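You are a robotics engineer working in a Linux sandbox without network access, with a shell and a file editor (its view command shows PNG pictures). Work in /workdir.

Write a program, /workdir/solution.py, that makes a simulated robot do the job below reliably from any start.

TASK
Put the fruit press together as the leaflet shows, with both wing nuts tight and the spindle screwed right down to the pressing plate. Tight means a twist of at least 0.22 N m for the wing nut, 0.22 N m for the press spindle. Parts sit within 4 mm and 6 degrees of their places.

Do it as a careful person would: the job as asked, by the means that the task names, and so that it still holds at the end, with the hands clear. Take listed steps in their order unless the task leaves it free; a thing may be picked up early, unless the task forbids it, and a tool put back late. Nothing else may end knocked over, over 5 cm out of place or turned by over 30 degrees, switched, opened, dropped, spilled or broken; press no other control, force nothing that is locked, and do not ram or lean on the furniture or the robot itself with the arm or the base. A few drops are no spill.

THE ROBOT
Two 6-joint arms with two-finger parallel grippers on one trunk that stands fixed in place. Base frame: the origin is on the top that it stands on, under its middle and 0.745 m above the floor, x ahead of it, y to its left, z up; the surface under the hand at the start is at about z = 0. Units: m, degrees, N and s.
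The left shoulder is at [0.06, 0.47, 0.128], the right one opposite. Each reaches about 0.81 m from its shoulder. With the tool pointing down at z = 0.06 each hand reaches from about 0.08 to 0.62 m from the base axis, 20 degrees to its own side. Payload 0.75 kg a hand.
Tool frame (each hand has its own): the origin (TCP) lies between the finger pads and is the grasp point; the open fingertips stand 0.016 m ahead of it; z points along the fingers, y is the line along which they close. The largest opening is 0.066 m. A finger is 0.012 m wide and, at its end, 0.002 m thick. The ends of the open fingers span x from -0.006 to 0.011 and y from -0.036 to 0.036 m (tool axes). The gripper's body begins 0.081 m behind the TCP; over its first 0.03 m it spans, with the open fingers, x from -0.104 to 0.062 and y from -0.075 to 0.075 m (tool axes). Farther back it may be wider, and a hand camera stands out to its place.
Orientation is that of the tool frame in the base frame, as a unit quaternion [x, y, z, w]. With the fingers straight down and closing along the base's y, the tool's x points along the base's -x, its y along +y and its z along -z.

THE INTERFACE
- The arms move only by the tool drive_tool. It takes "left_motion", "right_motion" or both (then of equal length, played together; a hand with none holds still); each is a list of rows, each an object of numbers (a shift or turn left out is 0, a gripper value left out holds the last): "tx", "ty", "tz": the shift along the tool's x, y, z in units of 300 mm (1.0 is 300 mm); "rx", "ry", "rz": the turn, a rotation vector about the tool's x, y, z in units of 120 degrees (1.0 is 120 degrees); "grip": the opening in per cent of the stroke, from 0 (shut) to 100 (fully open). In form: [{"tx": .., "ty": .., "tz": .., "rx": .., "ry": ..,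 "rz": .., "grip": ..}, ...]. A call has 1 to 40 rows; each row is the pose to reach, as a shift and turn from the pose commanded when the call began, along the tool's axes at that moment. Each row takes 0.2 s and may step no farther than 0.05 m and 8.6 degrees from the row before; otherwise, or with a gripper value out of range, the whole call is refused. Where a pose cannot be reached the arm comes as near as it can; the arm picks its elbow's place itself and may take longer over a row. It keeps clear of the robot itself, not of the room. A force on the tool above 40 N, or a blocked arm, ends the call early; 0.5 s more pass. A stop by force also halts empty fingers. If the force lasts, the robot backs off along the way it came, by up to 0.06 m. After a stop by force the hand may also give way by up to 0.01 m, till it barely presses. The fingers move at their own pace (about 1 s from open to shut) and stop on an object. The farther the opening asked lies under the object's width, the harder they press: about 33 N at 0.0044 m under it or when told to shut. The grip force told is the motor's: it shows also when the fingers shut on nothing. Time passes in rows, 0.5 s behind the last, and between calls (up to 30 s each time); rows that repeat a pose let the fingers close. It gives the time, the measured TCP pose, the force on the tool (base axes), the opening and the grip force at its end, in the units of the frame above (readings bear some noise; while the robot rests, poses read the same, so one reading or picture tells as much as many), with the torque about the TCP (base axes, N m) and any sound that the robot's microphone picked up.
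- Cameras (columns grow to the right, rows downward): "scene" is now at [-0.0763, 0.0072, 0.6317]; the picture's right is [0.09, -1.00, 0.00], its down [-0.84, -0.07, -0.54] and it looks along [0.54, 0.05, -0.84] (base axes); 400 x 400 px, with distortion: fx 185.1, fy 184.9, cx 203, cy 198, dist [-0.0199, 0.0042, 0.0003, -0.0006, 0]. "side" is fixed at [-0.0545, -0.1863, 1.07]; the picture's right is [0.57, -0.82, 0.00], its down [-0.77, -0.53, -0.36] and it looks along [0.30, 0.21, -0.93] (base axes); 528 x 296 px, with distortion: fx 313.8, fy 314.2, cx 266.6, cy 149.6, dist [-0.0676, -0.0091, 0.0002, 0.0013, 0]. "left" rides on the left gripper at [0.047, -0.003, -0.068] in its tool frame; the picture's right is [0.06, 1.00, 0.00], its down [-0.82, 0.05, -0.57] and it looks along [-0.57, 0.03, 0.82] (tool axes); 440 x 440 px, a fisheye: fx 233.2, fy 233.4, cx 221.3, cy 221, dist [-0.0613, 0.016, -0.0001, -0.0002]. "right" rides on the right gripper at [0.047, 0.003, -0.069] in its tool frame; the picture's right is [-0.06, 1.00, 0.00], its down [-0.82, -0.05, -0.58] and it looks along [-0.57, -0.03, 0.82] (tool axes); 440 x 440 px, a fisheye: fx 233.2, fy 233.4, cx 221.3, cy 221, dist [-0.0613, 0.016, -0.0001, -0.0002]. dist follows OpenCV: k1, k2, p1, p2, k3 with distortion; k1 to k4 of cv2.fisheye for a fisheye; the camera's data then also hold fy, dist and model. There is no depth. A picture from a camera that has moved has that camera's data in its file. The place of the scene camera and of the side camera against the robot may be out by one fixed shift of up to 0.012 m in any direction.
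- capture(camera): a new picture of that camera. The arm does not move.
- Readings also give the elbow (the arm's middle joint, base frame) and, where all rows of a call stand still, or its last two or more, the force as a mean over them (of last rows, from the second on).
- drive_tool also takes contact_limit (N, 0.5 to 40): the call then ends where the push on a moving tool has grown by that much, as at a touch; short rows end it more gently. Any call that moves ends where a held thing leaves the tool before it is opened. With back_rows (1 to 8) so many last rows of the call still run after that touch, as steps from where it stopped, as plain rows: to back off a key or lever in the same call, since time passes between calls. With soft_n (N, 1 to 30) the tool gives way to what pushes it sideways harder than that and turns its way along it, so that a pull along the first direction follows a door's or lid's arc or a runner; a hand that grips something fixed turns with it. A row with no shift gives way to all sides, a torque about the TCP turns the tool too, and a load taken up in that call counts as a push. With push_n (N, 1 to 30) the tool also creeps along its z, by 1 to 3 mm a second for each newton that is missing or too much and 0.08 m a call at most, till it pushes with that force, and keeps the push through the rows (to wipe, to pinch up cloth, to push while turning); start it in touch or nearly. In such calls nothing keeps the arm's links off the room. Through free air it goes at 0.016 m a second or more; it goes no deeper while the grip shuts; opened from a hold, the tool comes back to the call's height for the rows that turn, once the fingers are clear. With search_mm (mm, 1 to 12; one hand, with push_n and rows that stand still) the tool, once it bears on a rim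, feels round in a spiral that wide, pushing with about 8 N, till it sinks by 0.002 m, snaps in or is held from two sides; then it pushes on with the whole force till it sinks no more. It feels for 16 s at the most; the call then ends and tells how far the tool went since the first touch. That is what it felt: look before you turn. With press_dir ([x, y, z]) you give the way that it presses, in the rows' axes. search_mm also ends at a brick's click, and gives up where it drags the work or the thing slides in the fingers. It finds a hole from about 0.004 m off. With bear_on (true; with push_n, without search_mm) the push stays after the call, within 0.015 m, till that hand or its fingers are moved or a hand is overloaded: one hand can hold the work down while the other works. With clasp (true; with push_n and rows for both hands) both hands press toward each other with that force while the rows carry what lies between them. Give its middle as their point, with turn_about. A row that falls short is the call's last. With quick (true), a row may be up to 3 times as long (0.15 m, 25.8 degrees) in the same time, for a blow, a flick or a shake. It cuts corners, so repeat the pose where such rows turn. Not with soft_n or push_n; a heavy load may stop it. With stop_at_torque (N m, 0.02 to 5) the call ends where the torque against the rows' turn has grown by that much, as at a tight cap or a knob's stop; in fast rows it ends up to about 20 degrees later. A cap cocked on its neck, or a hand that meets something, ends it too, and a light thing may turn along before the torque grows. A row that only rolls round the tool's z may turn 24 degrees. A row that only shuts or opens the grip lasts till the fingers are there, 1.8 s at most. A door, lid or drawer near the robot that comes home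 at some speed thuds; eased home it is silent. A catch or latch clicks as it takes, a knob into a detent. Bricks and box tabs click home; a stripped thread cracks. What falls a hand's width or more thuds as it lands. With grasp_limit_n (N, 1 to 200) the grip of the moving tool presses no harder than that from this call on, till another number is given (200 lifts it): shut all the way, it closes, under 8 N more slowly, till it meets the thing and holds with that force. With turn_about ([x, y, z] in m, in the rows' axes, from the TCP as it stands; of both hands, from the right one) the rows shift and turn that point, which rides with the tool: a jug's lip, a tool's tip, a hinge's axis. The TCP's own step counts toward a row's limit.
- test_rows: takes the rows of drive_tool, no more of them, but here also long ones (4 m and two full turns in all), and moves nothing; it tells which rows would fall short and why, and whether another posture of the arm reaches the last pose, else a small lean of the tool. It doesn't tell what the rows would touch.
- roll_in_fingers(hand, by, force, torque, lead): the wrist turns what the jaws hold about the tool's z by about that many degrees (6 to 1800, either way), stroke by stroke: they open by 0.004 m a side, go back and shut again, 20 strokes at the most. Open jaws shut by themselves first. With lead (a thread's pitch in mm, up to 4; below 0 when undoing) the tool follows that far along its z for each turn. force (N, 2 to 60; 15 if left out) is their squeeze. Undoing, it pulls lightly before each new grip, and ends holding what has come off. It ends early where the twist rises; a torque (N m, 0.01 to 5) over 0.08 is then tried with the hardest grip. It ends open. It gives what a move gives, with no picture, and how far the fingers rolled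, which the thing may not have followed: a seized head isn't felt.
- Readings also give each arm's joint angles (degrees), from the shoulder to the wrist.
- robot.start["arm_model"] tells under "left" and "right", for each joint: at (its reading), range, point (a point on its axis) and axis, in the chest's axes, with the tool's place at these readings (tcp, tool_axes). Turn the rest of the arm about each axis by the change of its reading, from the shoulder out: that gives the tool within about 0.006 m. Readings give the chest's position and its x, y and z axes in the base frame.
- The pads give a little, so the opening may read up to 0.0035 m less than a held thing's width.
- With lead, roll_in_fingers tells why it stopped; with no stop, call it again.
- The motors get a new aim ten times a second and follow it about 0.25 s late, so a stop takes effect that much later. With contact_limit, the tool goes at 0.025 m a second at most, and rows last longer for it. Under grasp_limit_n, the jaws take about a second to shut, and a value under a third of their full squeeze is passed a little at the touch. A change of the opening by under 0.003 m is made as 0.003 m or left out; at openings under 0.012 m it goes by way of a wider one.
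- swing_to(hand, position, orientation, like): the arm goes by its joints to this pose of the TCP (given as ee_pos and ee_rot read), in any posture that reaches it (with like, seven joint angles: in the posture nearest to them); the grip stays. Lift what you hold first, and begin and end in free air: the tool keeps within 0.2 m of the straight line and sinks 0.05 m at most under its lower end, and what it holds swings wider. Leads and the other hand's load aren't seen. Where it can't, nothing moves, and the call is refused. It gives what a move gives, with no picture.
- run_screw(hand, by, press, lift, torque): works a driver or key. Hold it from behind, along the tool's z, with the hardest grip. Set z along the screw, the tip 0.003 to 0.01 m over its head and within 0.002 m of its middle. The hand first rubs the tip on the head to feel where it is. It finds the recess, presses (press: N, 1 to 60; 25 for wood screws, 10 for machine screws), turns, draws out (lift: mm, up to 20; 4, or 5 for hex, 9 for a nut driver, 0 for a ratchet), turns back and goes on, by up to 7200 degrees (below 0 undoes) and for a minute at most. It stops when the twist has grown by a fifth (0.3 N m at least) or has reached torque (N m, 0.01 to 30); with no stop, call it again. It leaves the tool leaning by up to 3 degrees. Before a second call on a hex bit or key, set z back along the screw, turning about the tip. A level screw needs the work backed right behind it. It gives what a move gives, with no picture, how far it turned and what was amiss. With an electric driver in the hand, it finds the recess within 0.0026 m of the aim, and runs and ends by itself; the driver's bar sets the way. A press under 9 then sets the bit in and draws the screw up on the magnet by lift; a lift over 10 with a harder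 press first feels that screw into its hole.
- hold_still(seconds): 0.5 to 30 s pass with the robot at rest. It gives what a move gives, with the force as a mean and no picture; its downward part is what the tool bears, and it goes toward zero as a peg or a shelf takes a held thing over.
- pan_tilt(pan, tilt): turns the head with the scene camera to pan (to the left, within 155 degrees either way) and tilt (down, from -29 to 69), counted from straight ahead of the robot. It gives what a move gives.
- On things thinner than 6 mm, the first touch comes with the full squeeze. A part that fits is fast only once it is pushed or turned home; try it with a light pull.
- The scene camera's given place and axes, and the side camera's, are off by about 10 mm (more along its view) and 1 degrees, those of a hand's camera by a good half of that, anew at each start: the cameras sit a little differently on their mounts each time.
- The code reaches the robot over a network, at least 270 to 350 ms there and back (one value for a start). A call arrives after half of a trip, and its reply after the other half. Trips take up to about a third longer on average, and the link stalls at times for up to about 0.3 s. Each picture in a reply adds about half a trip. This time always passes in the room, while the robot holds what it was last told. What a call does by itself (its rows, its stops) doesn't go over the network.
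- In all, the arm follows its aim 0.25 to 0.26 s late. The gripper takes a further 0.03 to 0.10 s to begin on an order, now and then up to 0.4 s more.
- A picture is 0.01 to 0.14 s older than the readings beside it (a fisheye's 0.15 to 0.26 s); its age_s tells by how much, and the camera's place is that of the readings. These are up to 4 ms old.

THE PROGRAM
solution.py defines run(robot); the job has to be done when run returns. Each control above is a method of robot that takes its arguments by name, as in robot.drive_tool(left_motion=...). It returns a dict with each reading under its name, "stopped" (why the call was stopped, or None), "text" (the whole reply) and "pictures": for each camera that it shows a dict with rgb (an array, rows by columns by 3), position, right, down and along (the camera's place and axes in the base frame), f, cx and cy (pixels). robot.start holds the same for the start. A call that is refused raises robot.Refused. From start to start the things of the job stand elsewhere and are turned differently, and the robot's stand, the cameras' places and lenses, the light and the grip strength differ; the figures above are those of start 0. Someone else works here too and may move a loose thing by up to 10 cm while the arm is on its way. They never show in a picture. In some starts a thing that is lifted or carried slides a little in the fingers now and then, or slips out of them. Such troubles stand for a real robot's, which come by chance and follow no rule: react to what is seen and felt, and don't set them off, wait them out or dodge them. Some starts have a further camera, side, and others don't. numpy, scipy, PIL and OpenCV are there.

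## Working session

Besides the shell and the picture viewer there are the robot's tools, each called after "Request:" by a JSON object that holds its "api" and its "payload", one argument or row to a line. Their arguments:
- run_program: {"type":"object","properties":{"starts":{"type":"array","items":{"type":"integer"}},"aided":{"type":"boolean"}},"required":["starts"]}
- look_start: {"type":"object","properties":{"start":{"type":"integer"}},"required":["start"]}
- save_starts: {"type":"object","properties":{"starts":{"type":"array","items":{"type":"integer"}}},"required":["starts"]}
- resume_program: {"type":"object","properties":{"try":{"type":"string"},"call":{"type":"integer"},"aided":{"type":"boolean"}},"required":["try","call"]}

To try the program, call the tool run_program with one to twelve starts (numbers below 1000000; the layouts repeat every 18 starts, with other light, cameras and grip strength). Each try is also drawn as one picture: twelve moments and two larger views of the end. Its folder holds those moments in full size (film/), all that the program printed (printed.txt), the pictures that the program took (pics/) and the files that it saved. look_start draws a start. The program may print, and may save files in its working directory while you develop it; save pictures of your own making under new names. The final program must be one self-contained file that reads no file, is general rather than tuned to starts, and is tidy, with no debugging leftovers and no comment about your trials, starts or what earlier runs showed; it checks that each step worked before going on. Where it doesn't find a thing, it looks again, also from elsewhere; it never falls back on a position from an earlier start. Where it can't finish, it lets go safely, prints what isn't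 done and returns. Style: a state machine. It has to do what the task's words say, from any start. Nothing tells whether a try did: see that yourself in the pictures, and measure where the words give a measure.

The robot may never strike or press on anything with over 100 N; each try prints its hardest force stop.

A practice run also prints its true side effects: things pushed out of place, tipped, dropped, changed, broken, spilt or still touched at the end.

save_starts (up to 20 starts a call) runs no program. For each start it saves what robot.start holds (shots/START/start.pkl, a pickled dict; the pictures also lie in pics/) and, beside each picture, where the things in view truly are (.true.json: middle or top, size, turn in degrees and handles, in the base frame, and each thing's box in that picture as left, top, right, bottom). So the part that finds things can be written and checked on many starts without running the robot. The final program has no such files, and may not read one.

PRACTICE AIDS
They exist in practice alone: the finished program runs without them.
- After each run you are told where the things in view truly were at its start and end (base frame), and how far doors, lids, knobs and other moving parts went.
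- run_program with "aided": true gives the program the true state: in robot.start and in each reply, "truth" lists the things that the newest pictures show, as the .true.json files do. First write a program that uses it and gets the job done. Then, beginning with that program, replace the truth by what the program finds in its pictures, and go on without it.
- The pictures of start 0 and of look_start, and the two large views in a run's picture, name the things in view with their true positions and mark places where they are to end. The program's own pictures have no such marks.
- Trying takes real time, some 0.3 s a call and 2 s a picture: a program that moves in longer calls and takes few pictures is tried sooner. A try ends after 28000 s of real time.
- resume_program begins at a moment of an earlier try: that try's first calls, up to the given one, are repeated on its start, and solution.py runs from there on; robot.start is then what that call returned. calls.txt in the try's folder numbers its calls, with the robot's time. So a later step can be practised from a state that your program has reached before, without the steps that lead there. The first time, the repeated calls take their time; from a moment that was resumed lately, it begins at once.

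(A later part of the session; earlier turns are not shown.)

```bash
cd /workdir && wc -l src/*.py && ls runs | tail -30
```

```text
  179 src/a_geometry.py
   77 src/b_parts.py
  279 src/c_vision.py
   90 src/d_kin.py
  173 src/e_arm.py
  156 src/f_world.py
   64 src/g_survey.py
  179 src/h_plan.py
  132 src/i_eyes.py
  197 src/j_hands.py
  206 src/k_job.py
 1732 total
010_start1
010_start15
010_start2
010_start3
010_start5
010_start6
010_start8
010_start9
011_start15
012_start15
013_start15
014_start0
014_start15
014_start3
014_start4
014_start5
014_start9
015_start4
016_start10
016_start11
016_start12
016_start13
016_start14
016_start16
016_start17
016_start19
016_start20
016_start21
016_start33
016_start7
```

```bash
cd /workdir && cat src/a_geometry.py src/b_parts.py
```

```text
import copy
from collections import namedtuple
from contextlib import suppress

import cv2
import numpy as np
from scipy.spatial.transform import Rotation

# ------------------------------------------------------------------ geometry
# Poses are 4 x 4 matrices; lengths are in metres and angles in degrees.

MM = 0.001
X, Y, Z = np.eye(3)
norm, inv = np.linalg.norm, np.linalg.inv


def unit(v):
    return np.asarray(v, float) / norm(v)


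def pose(R=np.eye(3), p=(0, 0, 0)):
    T = np.eye(4)
    T[:3, :3], T[:3, 3] = R, p
    return T


def shift(p):
    return pose(p=p)


def turn(axis, deg=1.0):
    return pose(Rotation.from_rotvec(np.radians(deg) * np.asarray(axis, float)).as_matrix())


def nudge(v):
    """A small motion from millimetres and degrees."""
    return shift(v[:3] * MM) @ turn(v[3:6])


def apply(T, P):
    return np.asarray(P, float) @ T[:3, :3].T + T[:3, 3]


def rotvec(T):
    return np.degrees(Rotation.from_matrix(T[:3, :3]).as_rotvec())


def gap(A, B):
    """Distance and angle between two poses."""
    return norm(A[:3, 3] - B[:3, 3]), norm(rotvec(inv(A) @ B))


def blend(A, B, s):
    return pose((A @ turn(rotvec(inv(A) @ B), s))[:3, :3], A[:3, 3] + s * (B[:3, 3] - A[:3, 3]))


def about(p, T):
    """The motion T carried out about the point p."""
    return shift(p) @ T @ shift(-np.asarray(p))


def up(dz):
    return shift([0, 0, dz])


def heading(v):
    return np.degrees(np.arctan2(v[1], v[0]))


def angle(a, b):
    return np.degrees(np.arctan2(norm(np.cross(a, b)), np.dot(a, b)))


def wrap(deg, period=360):
    return (deg + period / 2) % period - period / 2


def placed(x, y, yaw=0.0, z=0.0):
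    return shift([x, y, z]) @ turn(Z, yaw)


def level(T):
    """The pose T with its z axis set upright."""
    return placed(T[0, 3], T[1, 3], heading(T[:3, 0]), T[2, 3])


def circle(r, n=12):
    a = np.arange(n) * 2 * np.pi / n
    return r * np.c_[np.cos(a), np.sin(a)]


def rect(a, b):
    return np.array([[a, b], [-a, b], [-a, -b], [a, -b]]) / 2


def loft(rings):
    """A solid from (outline, height) rings that run outward, up and inward again."""
    return np.array([np.c_[outline, np.full(len(outline), z)] for outline, z in rings])


def lathe(profile, n=32):
    return loft([(circle(r, n), z) for r, z in profile])


def prism(outline, z0, z1):
    outline = np.array(outline, float)
    middle = outline * 0 + outline.mean(0)
    return loft([(middle, z0), (outline, z0), (outline, z1), (middle, z1)])


def rod(r, z0, z1, n=24):
    return prism(circle(r, n), z0, z1)


def bore(r, z0, z1):
    """The two rims of a hole through another solid."""
    return lathe([(r, z0), (r + 1, z0 + 0.5), (r + 1, z1 - 0.5), (r, z1)], 20)


def pick(fields, keep):
    return {name: values[keep] for name, values in fields.items()}


class Shape:
    """A part's outline and faces, from (finish, solid) pairs in millimetres."""

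    def __init__(self, solids):
        self.solids, edges, faces = solids, [], []
        for finish, grid in solids:
            a = grid * MM
            b, d = np.roll(a, -1, 1), np.roll(a, -1, 0)
            c = np.roll(b, -1, 0)
            n = np.cross(c - a, d - b)
            n /= norm(n, axis=-1, keepdims=True) + 1e-15
            for p, q, m in ((a, b, np.roll(n, 1, 0)), (d, a, np.roll(n, 1, 1))):
                edges.append([v.reshape(-1, 3) for v in (p, q, n, m)] + [np.full(n.size // 3, finish)])
            faces += [np.stack(corners, -2).reshape(-1, 3, 3) for corners in ((a, b, c), (a, c, d))]
        A, B, N1, N2, finish = map(np.concatenate, zip(*edges))
        convex = np.sum(np.cross(N1, N2) * (B - A), 1) > 1e-9
        self.all = dict(A=A, B=B, N1=N1, N2=N2, finish=finish, index=np.arange(len(A)))
        self.lines = pick(self.all, convex)
        faces = np.concatenate(faces)
        normals = np.cross(faces[:, 1] - faces[:, 0], faces[:, 2] - faces[:, 0])
        real = norm(normals, axis=1) > 1e-12
        self.faces, self.normals = faces[real], normals[real]

    def depth(self, eye, P):
        """The share of the way from the eye to each point at which a face is first met."""
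        faces = self.faces - eye
        height = np.sum(self.normals * faces[:, 0], 1)
        front = height < 0
        faces, height, normals, rays = faces[front], height[front], self.normals[front], P - eye
        hit = np.ones((len(rays), len(faces)), bool)
        for k in range(3):
            hit &= rays @ np.cross(faces[:, k], faces[:, (k + 1) % 3]).T <= 0
        i, j = np.nonzero(hit)
        share = np.full(len(rays), np.inf)
        np.minimum.at(share, i, height[j] / np.minimum(np.sum(rays[i] * normals[j], 1), -1e-20))
        return share

    def edges(self, eye, spacing):
        """Points on the edges that the eye sees, about `spacing` radians apart."""
        E = dict(self.lines)
        E['front1'], E['front2'] = (np.sum((eye - E['A']) * E[n], 1) > 0 for n in ('N1', 'N2'))
        E['rim'] = E['front1'] != E['front2']
        E = pick(E, E['rim'] | (E['front1'] & (np.sum(E['N1'] * E['N2'], 1) < 0.6)))
        sight = eye - E['A']
        steps = norm(np.cross(E['B'] - E['A'], sight), axis=1) / np.sum(sight ** 2, 1) / spacing
        total = np.r_[0, np.cumsum(steps)]
        marks = np.arange(0.5, total[-1])
        k = np.searchsorted(total, marks) - 1
        E = pick(E, k)
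        E['t'] = ((marks - total[k]) / steps[k])[:, None]
        E['P'] = E['A'] + E['t'] * (E['B'] - E['A'])
        E['D'] = (E['B'] - E['A']) / norm(E['B'] - E['A'], axis=1, keepdims=True)
        E['out'] = E['N1'] + E['N2']
        E = pick(E, self.depth(eye, E['P'] + 0.1 * MM * E['out']) > 0.998)
        E['free'] = E['rim'] & np.isinf(self.depth(eye, E['P'] + 0.5 * MM * E['out']))
        return E

# --------------------------------------------------------------------- parts
# Sizes in millimetres. Each part's origin is under its middle as it stands in the finished press.

SOCKET_RING, SOCKET_FLOOR, SOCKET_TOP = 60.5, 26.5, 43.0
POST, POST_TOP, STUD_TOP = 105.0, 150.0, 173.0
STAVE_LENGTH, PLATE_HEIGHT, BEAM_HEIGHT, BLOCK_HEIGHT = 95.0, 112.5, 12.0, 34.5
HOOP_SEAT, PLATE_FLOOR = 110.5, 26.0
SLOTS = [shift([x * MM, 0, 0.012]) for x in range(-100, 101, 40)]


def base_solids():
    outer, inner = rect(17.9, 30.7), rect(10.7, 24.1)
    socket = loft([(outer, 21), (outer, SOCKET_TOP), (inner, SOCKET_TOP), (inner, 21)]) + [SOCKET_RING, 0, 0]
    solids = [('dish', lathe([(0, 13), (84.5, 13), (90, 40.2), (85.7, 40.2), (81, 22), (0, 22)], 60)),
              ('dish', apply(turn(Y, -90), rod(6.9, 84, 110, 12)) + [0, 0, 18.5])]
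    solids += [('dish', apply(turn(Z, 30 * k), socket)) for k in range(12)]
    for y in (POST, -POST):
        solids += [('steel', rod(7.4, 21, POST_TOP, 16) + [0, y, 0]), ('steel', rod(4.1, POST_TOP - 1, STUD_TOP, 16) + [0, y, 0]),
                   ('dish', prism(rect(27.8, 35), 13, 22.5) + [0, y - 4 * np.sign(y), 0])]
    return solids


def nut_solids():
    wing = apply(turn(X, 90), prism([(8.5, 2.6), (18.9, 8.2), (20.9, 21.4), (13.1, 22.2), (7.6, 12.3)], -1.4, 1.4))
    return [('brass', rod(9, 0, 12.1, 20)), ('hole', bore(4.3, 0, 12.1)), ('brass', wing), ('brass', apply(turn(Z, 180), wing))]


def spindle_solids():
    handle = lathe([(0, -31.5), (5.9, -31.5), (7.4, -30), (7.4, 30), (5.9, 31.5), (0, 31.5)], 16)
    return [('red', apply(turn(Y, 90), handle) + [0, 0, 76]), ('steel', rod(10.9, 66, 85, 20)),
            ('steel', lathe([(0, 0), (3.9, 0), (5.4, 2), (5.4, 67), (0, 67)], 16))]


def rack_solids():
    outer, inner = rect(36.2, 22), rect(28.8, 14)
    collar = loft([(outer, 11), (outer, 28), (inner, 28), (inner, 11)])
    return [('wood', prism(rect(249.5, 59.5), 0, 12))] + [('wood', collar + [x, 0, 0]) for x in range(-100, 101, 40)]


SHAPES = {
    'base': Shape(base_solids()),
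    'rack': Shape(rack_solids()),
    'stave': Shape([('pale', loft([(rect(0, 0), 0), (rect(21.2, 8.6), 0), (rect(23.6, 10.6), 3), (rect(23.6, 10.6), STAVE_LENGTH),
                                   (rect(0, 0), STAVE_LENGTH)]))]),
    'hoop': Shape([('steel', lathe([(69.5, 1), (71.3, 1), (71.3, 14), (55.2, 14), (55.2, 13.5), (69.5, 13.5)], 60))]),
    'plate': Shape([('wood', rod(50.8, 0, 13.5, 40)), ('steel', lathe([(0, 13), (24, 13), (24, 15), (11, 23), (0, 23)], 24)),
                    ('steel', rod(11, 20, 112)), ('steel', rod(14.1, 111.5, PLATE_HEIGHT))]),
    'beam': Shape([('green', prism(rect(237, 29.4), 0, BEAM_HEIGHT))] +
                  [('hole', bore(r, 0, BEAM_HEIGHT) + [x, 0, 0]) for x, r in ((0, 6.4), (POST, 4.5), (-POST, 4.5))]),
    'nut': Shape(nut_solids()),
    'spindle': Shape(spindle_solids()),
    'block': Shape([('wood', prism(rect(59.3, 59.3), 0, BLOCK_HEIGHT)), ('hole', bore(7, 5, BLOCK_HEIGHT))]),
}


def row(xs, *ys):
    return [(x, y) for x in xs for y in ys]


# How things look on the table: (colour, weight, height, points); a negative weight marks where the colour ends.
PROBES = {
    'base': [('green', 3, 40, circle(80, 24)), ('green', 1, 22, circle(25, 6)), ('green', -2, 38, circle(102, 10)[[0, 1, 2, 3, 4, 6, 7, 8, 9]]),
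             ('green', 0.7, 20, [(-102, 0)] + row((-11, 11), -108, 108))],
    'rack': [('wood', 2, 12, row(range(-115, 116, 23), -23, 23)), ('wood', -2, 4, row(range(-115, 116, 46), -42, 42) + row((-136, 136), -20, 0, 20)),
             ('pale', 1, 100, row(range(-100, 101, 40), 0))],
    'hoop': [('steel', 2, 14, circle(63, 16)), ('steel', -1, 14, circle(44, 10)), ('steel', -1, 14, circle(83, 16))],
    'plate': [('steel', 1, 18, circle(16, 6)), ('wood', 2, 13, circle(39, 12)), ('wood', -1, 6, circle(64, 12)), ('steel', 0.5, 112, circle(6, 3))],
    'beam': [('green', 2, 12, row(range(-112, 113, 16), 0)), ('green', -1.5, 8, row(range(-105, 106, 30), -26, 26)), ('green', -0.5, 8, row((-130, 130), 0))],
    'block': [('wood', 2, 34, row((-22, 0, 22), -22, 22) + row((-22, 22), 0)), ('wood', -2, 17, circle(54, 12))],
    'pot': [('clay', 1, 25, circle(18, 6)), ('clay', 1, 70, circle(28, 8)), ('clay', -0.7, 20, circle(70, 12))],
    'leaflet': [('steel', 2, 10, row((6,), *range(-200, 201, 40))), ('steel', -2, 0, row((-12,), *range(-200, 201, 40)))] +
               [('steel', weight, z, row((0.58 * z,), -y, y)) for z in (30, 90, 150) for weight, y in ((0.4, 206), (-0.4, 238))],
    'nut': [('brass', 2, 10, circle(5, 4)), ('brass', -1, 10, circle(32, 8))],
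    'spindle': [('red', 2, 11, row((-25, -17, 17, 25), 38)), ('red', -1, 11, row((-44, 0, 44), 38) + row((-22, 22), 20, 56)),
                ('steel', 1, 9, row((0,), -30, -15, 0, 15, 38))],
}
```

```bash
cd /workdir && cat src/c_vision.py src/d_kin.py
```

```text
# -------------------------------------------------------------------- vision

# Colour directions that are higher on a finish than on the table, which is scaled to (1, 1, 1).
CUES = {'green': (-1, 1, 0), 'dish': (-1, 1, 0), 'brass': (0.5, 0.5, -1), 'red': (1, -1, 0)}
# Corners of the finger on the +y side at zero opening: near tip, far tip, ridge, pad root, near root.
FINGER = np.array([(9.2, 0.1, 16.4), (-0.7, -0.1, 15.2), (20.5, 28, -43), (-26.2, 6.9, -55), (19.3, 6.1, -40)]) * MM
EDGE_WORTH = 8  # the most that one straight edge counts, in points, so that short edges are not outvoted


def finger(side, opening):
    return (FINGER + [0, opening / 2, 0]) * [1, side, 1]


def sample(image, uv):
    uv = np.asarray(uv, np.float32)
    flat = uv.reshape(-1, 2)
    padded = np.resize(flat, (len(flat) // 1024 + 1, 1024, 2))
    values = cv2.remap(image, padded, None, cv2.INTER_LINEAR)
    return values.reshape((-1,) + image.shape[2:])[:len(flat)].reshape(uv.shape[:-1] + image.shape[2:])


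def ramp(value, low, high):
    return np.clip((value - low) / (high - low), 0, 1)


class View:
    """A picture with its camera's pose, its colours taken relative to the table's."""

    def __init__(self, picture, T=None):
        axes = np.c_[picture['right'], picture['down'], picture['along']]
        self.T = pose(Rotation.from_matrix(axes).as_matrix(), picture['position']) if T is None else T
        self.focal = np.array([picture['f'], picture.get('fy', picture['f'])])
        self.centre = np.array([picture['cx'], picture['cy']], float)
        self.k = np.array(picture.get('dist', np.zeros(5)), float)
        self.fisheye = picture.get('model') == 'fisheye'
        self.rgb = cv2.GaussianBlur(picture['rgb'].astype(np.float32), (0, 0), 0.6)
        v, u = np.indices(self.rgb.shape[:2])
        self.valid = np.float32(np.hypot(u - self.centre[0], v - self.centre[1]) < (230 if self.fisheye else 1e4))
        self.valid[[0, -1]] = self.valid[:, [0, -1]] = 0
        self.balance()

    def balance(self):
        grid = np.stack(np.meshgrid(np.arange(0.05, 0.56, 0.006), np.arange(-0.5, 0.5, 0.006), [0]), -1).reshape(-1, 3)
        uv = self.see(grid)
        weight = sample(self.valid, uv) / np.sum((grid - self.T[:3, 3]) ** 2, 1)
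        logs = np.log(sample(self.rgb, uv) + 3)
        tone = np.c_[logs[:, 0] - logs[:, 1], logs[:, 1] - logs[:, 2], logs[:, 1]]
        weight *= (tone[:, 0] > 0.05) & (tone[:, 1] > 0.14) & (tone[:, 2] > 3.4)
        order = np.argsort(tone, 0)
        middle = np.argmax(np.cumsum(weight[order], 0) >= weight.sum() / 2, 0)
        a, b, light = tone[order[middle, range(3)], range(3)] if weight.any() else (0.23, 0.32, 4.6)
        self.img = np.float32((self.rgb + 3) / np.exp([light + a, light, light - b]))
        logs = np.log(cv2.GaussianBlur(self.img, (0, 0), 0.6) + 0.02)
        self.red, self.yellow, self.light = logs[..., 0] - logs[..., 1], logs[..., 1] - logs[..., 2], logs[..., 1]

    def hide_fingers(self, mount, opening):
        t = np.linspace(0, 1, 12)[:, None]
        for side in (1, -1):
            near, far, ridge, root, _ = apply(inv(mount), finger(side, opening))
            top, inner = self.project(near + 0.85 * t * (ridge - near)), self.project(far + t * (root - far))
            outer = self.centre[0] + 400 * side
            outline = np.int32(np.r_[top[::-1], inner, [[inner[-1, 0], 500], [outer, 500], [outer, top[-1, 1] - 25]]])
            cv2.fillPoly(self.valid, [outline], 0)
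            cv2.polylines(self.valid, [outline], True, 0, 3)
        self.balance()

    def hide(self, P):
        """Leave out the part of the picture that these points span."""
        cv2.fillConvexPoly(self.valid, cv2.convexHull(np.int32(np.round(self.see(P)))), 0)

    def without(self, hulls):
        view = copy.copy(self)
        view.valid = self.valid.copy()
        for P in hulls:
            view.hide(P)
        return view

    def project(self, P):
        """Pixels of points in the camera's frame."""
        k = self.k
        if self.fisheye:
            r = np.hypot(P[..., 0], P[..., 1]) + 1e-12
            t = np.minimum(np.arctan2(r, P[..., 2]), 1.5)
            t = t * (1 + t ** 2 * (k[0] + t ** 2 * (k[1] + t ** 2 * (k[2] + t ** 2 * k[3]))))
            return P[..., :2] * (t / r)[..., None] * self.focal + self.centre
        x, y = (np.clip(P[..., i] / np.maximum(P[..., 2], 1e-6), -1.6, 1.6) for i in (0, 1))
        r2 = x * x + y * y
        g = 1 + r2 * (k[0] + r2 * (k[1] + r2 * k[4])) + 2 * k[2] * y + 2 * k[3] * x
        return np.stack([x * g + k[3] * r2, y * g + k[2] * r2], -1) * self.focal + self.centre

    def see(self, P):
        return self.project(apply(inv(self.T), P))

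    def across(self, T, E):
        """Pixels and outward pixel normals of the edge points E at the pose T in the camera's frame."""
        uv = self.project(apply(T, E['P']))
        along, out = (self.project(apply(T, E['P'] + 1e-5 * E[name])) - uv for name in ('D', 'out'))
        normal = along[:, ::-1] * [1, -1] / (norm(along, axis=1, keepdims=True) + 1e-12)
        return uv, normal * np.where(np.sum(normal * out, 1) < 0, -1, 1)[:, None]

    def steps(self, uv, normal, E, reach):
        """Offsets and strengths of the colour steps along each normal, and which points are in view."""
        s = np.arange(-reach - 1.25, reach + 1.3, 0.5)
        line = uv[:, None] + s[:, None] * normal[:, None]
        side = (normal[:, ::-1] * [1, -1])[:, None]
        colour = sum(sample(self.img, line + k * side) for k in (-1, 0, 1)) / 3
        valid = sample(self.valid, line) > 0.99
        valid = valid[:, :-3] & valid[:, 3:]
        drop = (colour[:, :-3] - colour[:, 3:])
        step = np.where(E['cue'].any(1)[:, None], np.einsum('nsc,nc->ns', drop, E['cue']), norm(drop, axis=2) / 1.73)
        a, b, c = step[:, :-2], step[:, 1:-1], step[:, 2:]
        peak = (b > a) & (b >= c) & (b > 0) & valid[:, :-2] & valid[:, 2:]
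        offset = s[1:-4] + 0.75 + np.clip(0.25 * (a - c) / np.minimum(a - 2 * b + c, -1e-6), -0.5, 0.5)
        contrast = (b / ((colour[:, 1:-4] + colour[:, 4:-1]).mean(2) / 2 + 0.22)) ** 2
        strength = np.where(peak, contrast / (contrast + 0.07 ** 2), 0)
        strength[E['pale']] *= ramp(colour[E['pale'], :-5, 0], 0.4, 0.65)
        best = np.argsort(-strength, 1)[:, :5]
        return np.take_along_axis(offset, best, 1), np.take_along_axis(strength, best, 1), valid[:, valid.shape[1] // 2]


def outline(shape, view, T, others=(), spacing=0.014):
    """The edge points of a shape at T in the camera's frame, each with its colour cue and weight."""
    E = shape.edges(inv(T)[:3, 3], spacing)
    for other, U in others:
        U = inv(U) @ view.T
        E = pick(E, other.depth(U[:3, 3], apply(U @ T, E['P'])) > 0.995)
    E['cue'], E['w'] = np.zeros((len(E['P']), 3)), np.where(E['rim'], 1.0, 0.5)
    for finish, cue in CUES.items():
        E['cue'][(E['finish'] == finish) & E['free']] = cue
    E['pale'] = (E['finish'] == 'pale') & E['rim']
    inside = (E['finish'] == 'dish') & ~E['free']
    top1, top2 = E['N1'][:, 2] > 0.9, E['N2'][:, 2] > 0.9
    E['cue'][inside], E['w'][inside] = Y, 0.5 * (top1 | top2)[inside]
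    E['out'][inside] = np.where(top1[:, None], E['N2'], E['N1'])[inside]
    E['w'] *= np.minimum(1, EDGE_WORTH / np.bincount(E['index'])[E['index']])
    return pick(E, E['w'] > 0)


def nearest_step(offset, strength, expected, width, floor):
    w = strength * np.exp(-0.5 * ((offset - expected[:, None]) / width) ** 2)
    total = w.sum(1)
    return (w * offset).sum(1) / (total + 1e-12), total / (total + floor)


def scout(J, offset, strength, weight, sigma):
    """The parameters that meet the most edges, sought by sampling over their whole spread."""
    rng, bins = np.random.default_rng(0), np.arange(-40, 40.1, 0.5)
    centres, spread = np.zeros((1, len(sigma))), 1.3 * np.asarray(sigma, float)
    for width, kept in ((1.8, 60), (1.3, 15), (0.9, 1)):
        table = (strength[..., None] * np.exp(-0.5 * ((offset[..., None] - bins) / width) ** 2)).max(1) * weight[:, None]
        x = np.r_[centres, np.repeat(centres, 1800 // len(centres), 0) + spread * rng.normal(size=(1800, len(sigma)))]
        met = table[np.arange(len(J)), np.clip(np.int32(2 * x @ J.T + 80.5), 0, 160)].sum(1) / weight.sum()
        centres, spread = x[np.argsort(0.004 * np.sum((x / sigma) ** 2, 1) - met)[:kept]], spread * 0.35
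    return centres[0]


def adjust(terms, sigma, reaches, wide=False):
    """Find the parameters x (zero mean, spread sigma) that lay model edges on the pictures' edges.

    A term is (view, pose in the camera's frame as a function of x, edges as a function of that pose).
    Returns x and, for each term, the share of its edges that is met and their number."""
    x = np.zeros(len(sigma))
    prior = np.diag(np.asarray(sigma, float) ** -2)
    for reach in reaches:
        rows, start = [], x
        for k, (view, where, edges) in enumerate(terms):
            T = where(x)
            E = edges(T)
            uv, normal = view.across(T, E)
            moved = [where(x + 1e-3 * e) for e in np.eye(len(x))]
            J = np.stack([np.sum((view.project(apply(U, E['P'])) - uv) * normal, 1) / 1e-3 for U in moved], 1)
            rows.append((J, *view.steps(uv, normal, E, reach), E['w'], np.full(len(uv), k)))
        J, offset, strength, seen, weight, term = map(np.concatenate, zip(*rows))
        if not seen.any():
            return x, np.zeros(len(terms)), np.zeros(len(terms))
        if wide:
            x, wide = scout(J, offset, strength, weight * seen, sigma), False
            continue
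        for width in (0.4 * reach,) * 4 + (0.28 * reach,) * 4:
            expected = J @ (x - start)
            found, trust = nearest_step(offset, strength, expected, width, 0.08)
            Jw = J.T * trust * weight / (1 + 0.4 * reach) ** 2
            x = x + np.linalg.solve(Jw @ J + prior, Jw @ (found - expected) - prior @ x)
    met = nearest_step(offset, strength, J @ (x - start), 0.8, 0.3)[1]
    count = np.bincount(term, weight * seen, len(terms))
    return x, np.bincount(term, weight * met * seen, len(terms)) / np.maximum(count, 1), count


def fit(view, shape, T, sigma, reaches=(16, 3, 2), others=(), pivot=None, spacing=0.014):
    """Refine a shape's pose; sigma is its spread in mm and degrees, in the frame `pivot`.

    Returns the pose, the share of its edge points that the picture meets, and their number."""
    pivot = shift(T[:3, 3]) if pivot is None else pivot
    moved = lambda x: pivot @ nudge(x) @ inv(pivot) @ T
    term = view, lambda x: inv(view.T) @ moved(x), lambda U: outline(shape, view, U, others, spacing)
    x, score, count = adjust([term], sigma, reaches, reaches[0] > 10)
    return moved(x), score[0], count[0]


def fit_mount(picture, mount, opening):
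    """The hand camera's pose in the tool's frame, from the open fingers' edges."""
    rows = []
    for side in (1, -1):
        corner = finger(side, opening)
        for a, b, span, n, out, cue, w in ((0, 2, (0.03, 0.85), 40, (1, 0.3, 0.5), -1, 1), (0, 1, (0.15, 0.85), 10, (0, -1, 1), -1, 1.5),
                                           (1, 3, (0.03, 0.9), 50, (-0.3, -1, 0), -1, 1), (0, 4, (0.1, 0.9), 30, (1, -1, 0), 0, 0.5)):
            line = corner[b] - corner[a]
            rows += [(corner[a] + t * line, unit(line), np.multiply(out, [1, side, 1]), [cue / 3] * 3, w, False) for t in np.linspace(*span, n)]
    E = dict(zip(('P', 'D', 'out', 'cue', 'w', 'pale'), map(np.array, zip(*rows))))
    term = View(picture), lambda x: inv(mount @ nudge(x)), lambda T: E
    x, score, _ = adjust([term], [5, 5, 5, 0.5, 0.5, 0.5], (36, 22, 12, 6, 3, 2))
    return mount @ nudge(x), score[0]


def colour_map(view, colour):
    """How well each pixel matches a colour, from 0 to 1."""
    red, yellow, light = view.red, view.yellow, view.light
    if colour == 'green':
        return ramp(-red, 0.15, 0.3) * ramp(yellow - red, -0.05, 0.05)
    if colour == 'wood':
        return ramp(red, 0.02, 0.08) * ramp(-light, 0.1, 0.3) * ramp(-red, -0.32, -0.22)
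    if colour == 'pale':
        return ramp(light, -0.1, 0.2) * ramp(yellow, -0.06, 0.0)
    if colour == 'steel':
        return ramp(-red - yellow, 0.05, 0.18) * ramp(red, -0.35, -0.25) * ramp(light, -0.6, -0.3)
    if colour == 'brass':
        return ramp(yellow, 0.08, 0.3) * ramp(red, -0.05, 0.03) * ramp(light, -1.1, -0.7)
    if colour == 'clay':
        return ramp(red, 0.12, 0.22)
    return ramp(red, 0.15, 0.45)


def search(view, kind, centre, span, step, yaws=(0,), count=1, apart=0.03, keep=None):
    """The best places for a kind of thing around a centre: a list of (score, pose on the table)."""
    pad = int(max(norm(probe[3], axis=1).max() for probe in PROBES[kind]) * MM / step) + 2
    xs, ys = (c + step * np.arange(-int(s / step) - pad, int(s / step) + pad + 1) for c, s in zip(centre, span))
    grid = np.stack(np.meshgrid(xs, ys, [0.0], indexing='ij'), -1)[:, :, 0]
    layers = [(sample((2 * colour_map(view, colour) - 1) * view.valid, view.see(grid + z * MM * Z)), weight / len(points), np.array(points) * MM)
              for colour, weight, z, points in PROBES[kind]]
    grid = grid[pad:-pad, pad:-pad]
    scores = np.zeros((len(yaws),) + grid.shape[:2], np.float32)
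    for score, yaw in zip(scores, yaws):
        for layer, weight, points in layers:
            for i, j in np.int32(np.round(points @ turn(Z, yaw)[:2, :2].T / step)) + pad:
                score += weight * layer[i:i + grid.shape[0], j:j + grid.shape[1]]
    best, found = scores.max(0) / sum(abs(probe[1]) for probe in PROBES[kind]), []
    if keep is not None:
        best[~keep(grid)] = -1
    for _ in range(count):
        i, j = np.unravel_index(best.argmax(), best.shape)
        found.append((float(best[i, j]), placed(*grid[i, j, :2], yaws[scores[:, i, j].argmax()])))
        best[norm(grid - grid[i, j], axis=2) < apart] = -1
    return found


def match(view, shape, poses, reach=0.015):
    """Of these poses, each free to slide a little on the table, the one whose silhouette covers the shape's colours best."""
    solids = [(finish, grid.reshape(-1, 3) * MM) for finish, grid in shape.solids if finish != 'hole']
    middle = apply(poses[0], np.concatenate([P for _, P in solids]).mean(0))
    pixels = (view.see(middle + MM * np.array([X, Y])) - view.see(middle)).T / MM
    outlines = [[view.see(apply(T, P)) for _, P in solids] for T in poses]
    spread, slide = np.concatenate(sum(outlines, [])), int(min(reach * norm(pixels, 2), 40)) + 1
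    corner = np.floor(spread.min(0)) - 4
    size = np.int32(np.minimum(spread.max(0) - corner + 5, 400))
    window = np.stack(np.meshgrid(*(c - slide + np.arange(n + 2 * slide) for c, n in zip(corner, size))), -1)
    maps = {finish: sample((2 * colour_map(view, finish) - 1) * view.valid, window) for finish, _ in solids}
    best = -1, None
    for T, outline in zip(poses, outlines):
        masks = {finish: np.zeros(size[::-1], np.float32) for finish in maps}
        for (finish, _), uv in zip(solids, outline):
            for other, mask in masks.items():
                cv2.fillConvexPoly(mask, cv2.convexHull(np.int32(8 * (uv - corner))), float(other == finish), shift=3)
        templates = {finish: 2 * mask - cv2.dilate(mask, np.ones((5, 5))) for finish, mask in masks.items()}
        scores = sum(cv2.matchTemplate(maps[finish], template, cv2.TM_CCORR) for finish, template in templates.items())
        _, score, _, at = cv2.minMaxLoc(scores / (sum(abs(template).sum() for template in templates.values()) + 1))
        if score > best[0]:
            best = score, shift([*np.linalg.solve(pixels, np.array(at) - slide), 0]) @ T
    return best

# ---------------------------------------------------------------------- arms

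UPPER_ARM, UPPER_ARM_SET, FOREARM, HAND = 0.30587, 11.23, 0.300, 0.1997
TOOL_AXES = np.array([[0, 0, 1.0], [0, 1, 0], [-1, 0, 0]])
LIMITS = np.array([[-150, -95, 14, -88, 12, -174], [150, 67, 170, 88, 123, 174]], float)
MOUNTS = {'left': shift([0.0467, -0.0029, -0.0671]) @ turn([-28.06, -26.44, 83.61]),
          'right': shift([0.0470, 0.0028, -0.0690]) @ turn([-26.89, -28.52, 90.23])}


class Setback(Exception):
    """A step did not work out and has to be tried anew."""


def easy(q):
    """Whether each row of joint angles is a posture that the arm takes with ease."""
    return np.all((q > LIMITS[0]) & (q < LIMITS[1]), -1)


def spin(axis, deg):
    c, s = np.cos(np.radians(deg)), np.sin(np.radians(deg))
    i, j = (axis + 1) % 3, (axis + 2) % 3
    R = np.zeros(np.shape(deg) + (3, 3))
    R[..., axis, axis], R[..., i, i], R[..., j, j], R[..., j, i], R[..., i, j] = 1, c, c, s, -s
    return R


class Chain:
    """The kinematics of one arm; the left one mirrors the right."""

    def __init__(self, hand):
        self.sign = -1 if hand == 'left' else 1
        self.shoulder = np.array([0.06, -0.47 * self.sign, 0.128])

    def links(self, q):
        """Elbow, wrist and tool pose for one or many rows of joint angles."""
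        q = np.moveaxis(np.asarray(q, float), -1, 0)
        R = spin(2, self.sign * q[0])
        elbow = self.shoulder + UPPER_ARM * (R @ spin(1, q[1] + UPPER_ARM_SET))[..., 2]
        R = R @ spin(1, q[1] + q[2] - 90)
        wrist = elbow + FOREARM * R[..., 0]
        R = R @ spin(0, self.sign * q[3]) @ spin(1, q[4]) @ spin(0, self.sign * q[5])
        T = np.zeros(q.shape[1:] + (4, 4))
        T[..., :3, :3], T[..., :3, 3], T[..., 3, 3] = R @ TOOL_AXES, wrist + HAND * R[..., 0], 1
        return elbow, wrist, T

    def tool(self, q):
        return self.links(q)[2]

    def joints(self, T):
        """Joint angles for one or many tool poses; not numbers beyond the arm's length."""
        atan = lambda y, x: np.degrees(np.arctan2(y, x))
        acos = lambda c: np.degrees(np.arccos(np.where(abs(c) <= 1 + 1e-9, np.clip(c, -1, 1), np.nan)))
        x, y, z = np.moveaxis(T[..., :3, 3] - HAND * T[..., :3, 2] - self.shoulder, -1, 0)
        d = np.sqrt(x * x + y * y + z * z)
        bend = acos((d * d - UPPER_ARM ** 2 - FOREARM ** 2) / (2 * UPPER_ARM * FOREARM))
        lean = acos(z / d) - acos((UPPER_ARM ** 2 + d * d - FOREARM ** 2) / (2 * UPPER_ARM * d))
        W = spin(1, 90 - lean - bend) @ spin(2, -atan(y, x)) @ T[..., :3, :3] @ TOOL_AXES.T
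        flip = np.where(W[..., 2, 0] > 0, -1, 1)
        roll, twist = atan(flip * W[..., 1, 0], -flip * W[..., 2, 0]), atan(flip * W[..., 0, 1], flip * W[..., 0, 2])
        q = np.stack([atan(y, x), lean - UPPER_ARM_SET, bend + UPPER_ARM_SET, roll, flip * acos(W[..., 0, 0]), twist], -1)
        return q * [self.sign, 1, 1, self.sign, 1, self.sign]

    def slack(self, q):
        """How far each joint sags under the arm's weight, and half the dead band that its friction gives it."""
        elbow, wrist, T = self.links(q + 1e-3 * np.eye(7, 6))
        heights = np.array([elbow[:, 2], wrist[:, 2], T[:, 2, 3] - wrist[:, 2]])
        upper, fore, hand = np.degrees(heights[:, :6] - heights[:, 6:]) / 1e-3
        sag = [0, 0.73, 0, 0, 0, 0] * upper + [0, 2.17, 1.75, 0, 0, 0] * fore + [0, 0.96, 0, 3.25, 1.92, 0] * hand
        return sag, [0.33, 0.13, 0.43, 0.08, 0.09, 0.29] + [0, 1.11, 0, 0, 0, 0] * abs(fore) + [0, 0, 0, 0.8, 0.8, 0] * abs(hand)

    def jacobian(self, q, point=(0, 0, 0)):
        """Metres of a tool point and degrees of turn, in base axes, for each degree of each joint."""
        T = self.tool(q)
        moved = self.tool(q + 1e-3 * np.eye(6))
        return np.array([np.r_[apply(U, point) - apply(T, point), rotvec(U @ inv(T))] for U in moved]).T / 1e-3


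def read_pose(reply, hand):
    return pose(Rotation.from_quat(reply[hand + '_ee_rot']).as_matrix(), reply[hand + '_ee_pos'])


def read_joints(reply, hand, chain):
    """The motors' angles, made finer by the pose that is read beside them."""
    q = np.delete(np.array(reply[hand + '_joint angles'], float), 2)
    T = read_pose(reply, hand)
    miss = np.r_[T[:3, 3] - chain.tool(q)[:3, 3], rotvec(T @ inv(chain.tool(q)))]
    weight = np.array([1 / 6e-5] * 3 + [1 / 0.04] * 3)
    J = chain.jacobian(q) * weight[:, None]
    return q + np.linalg.solve(J.T @ J + np.eye(6) / 0.03 ** 2, J.T @ (miss * weight))
```

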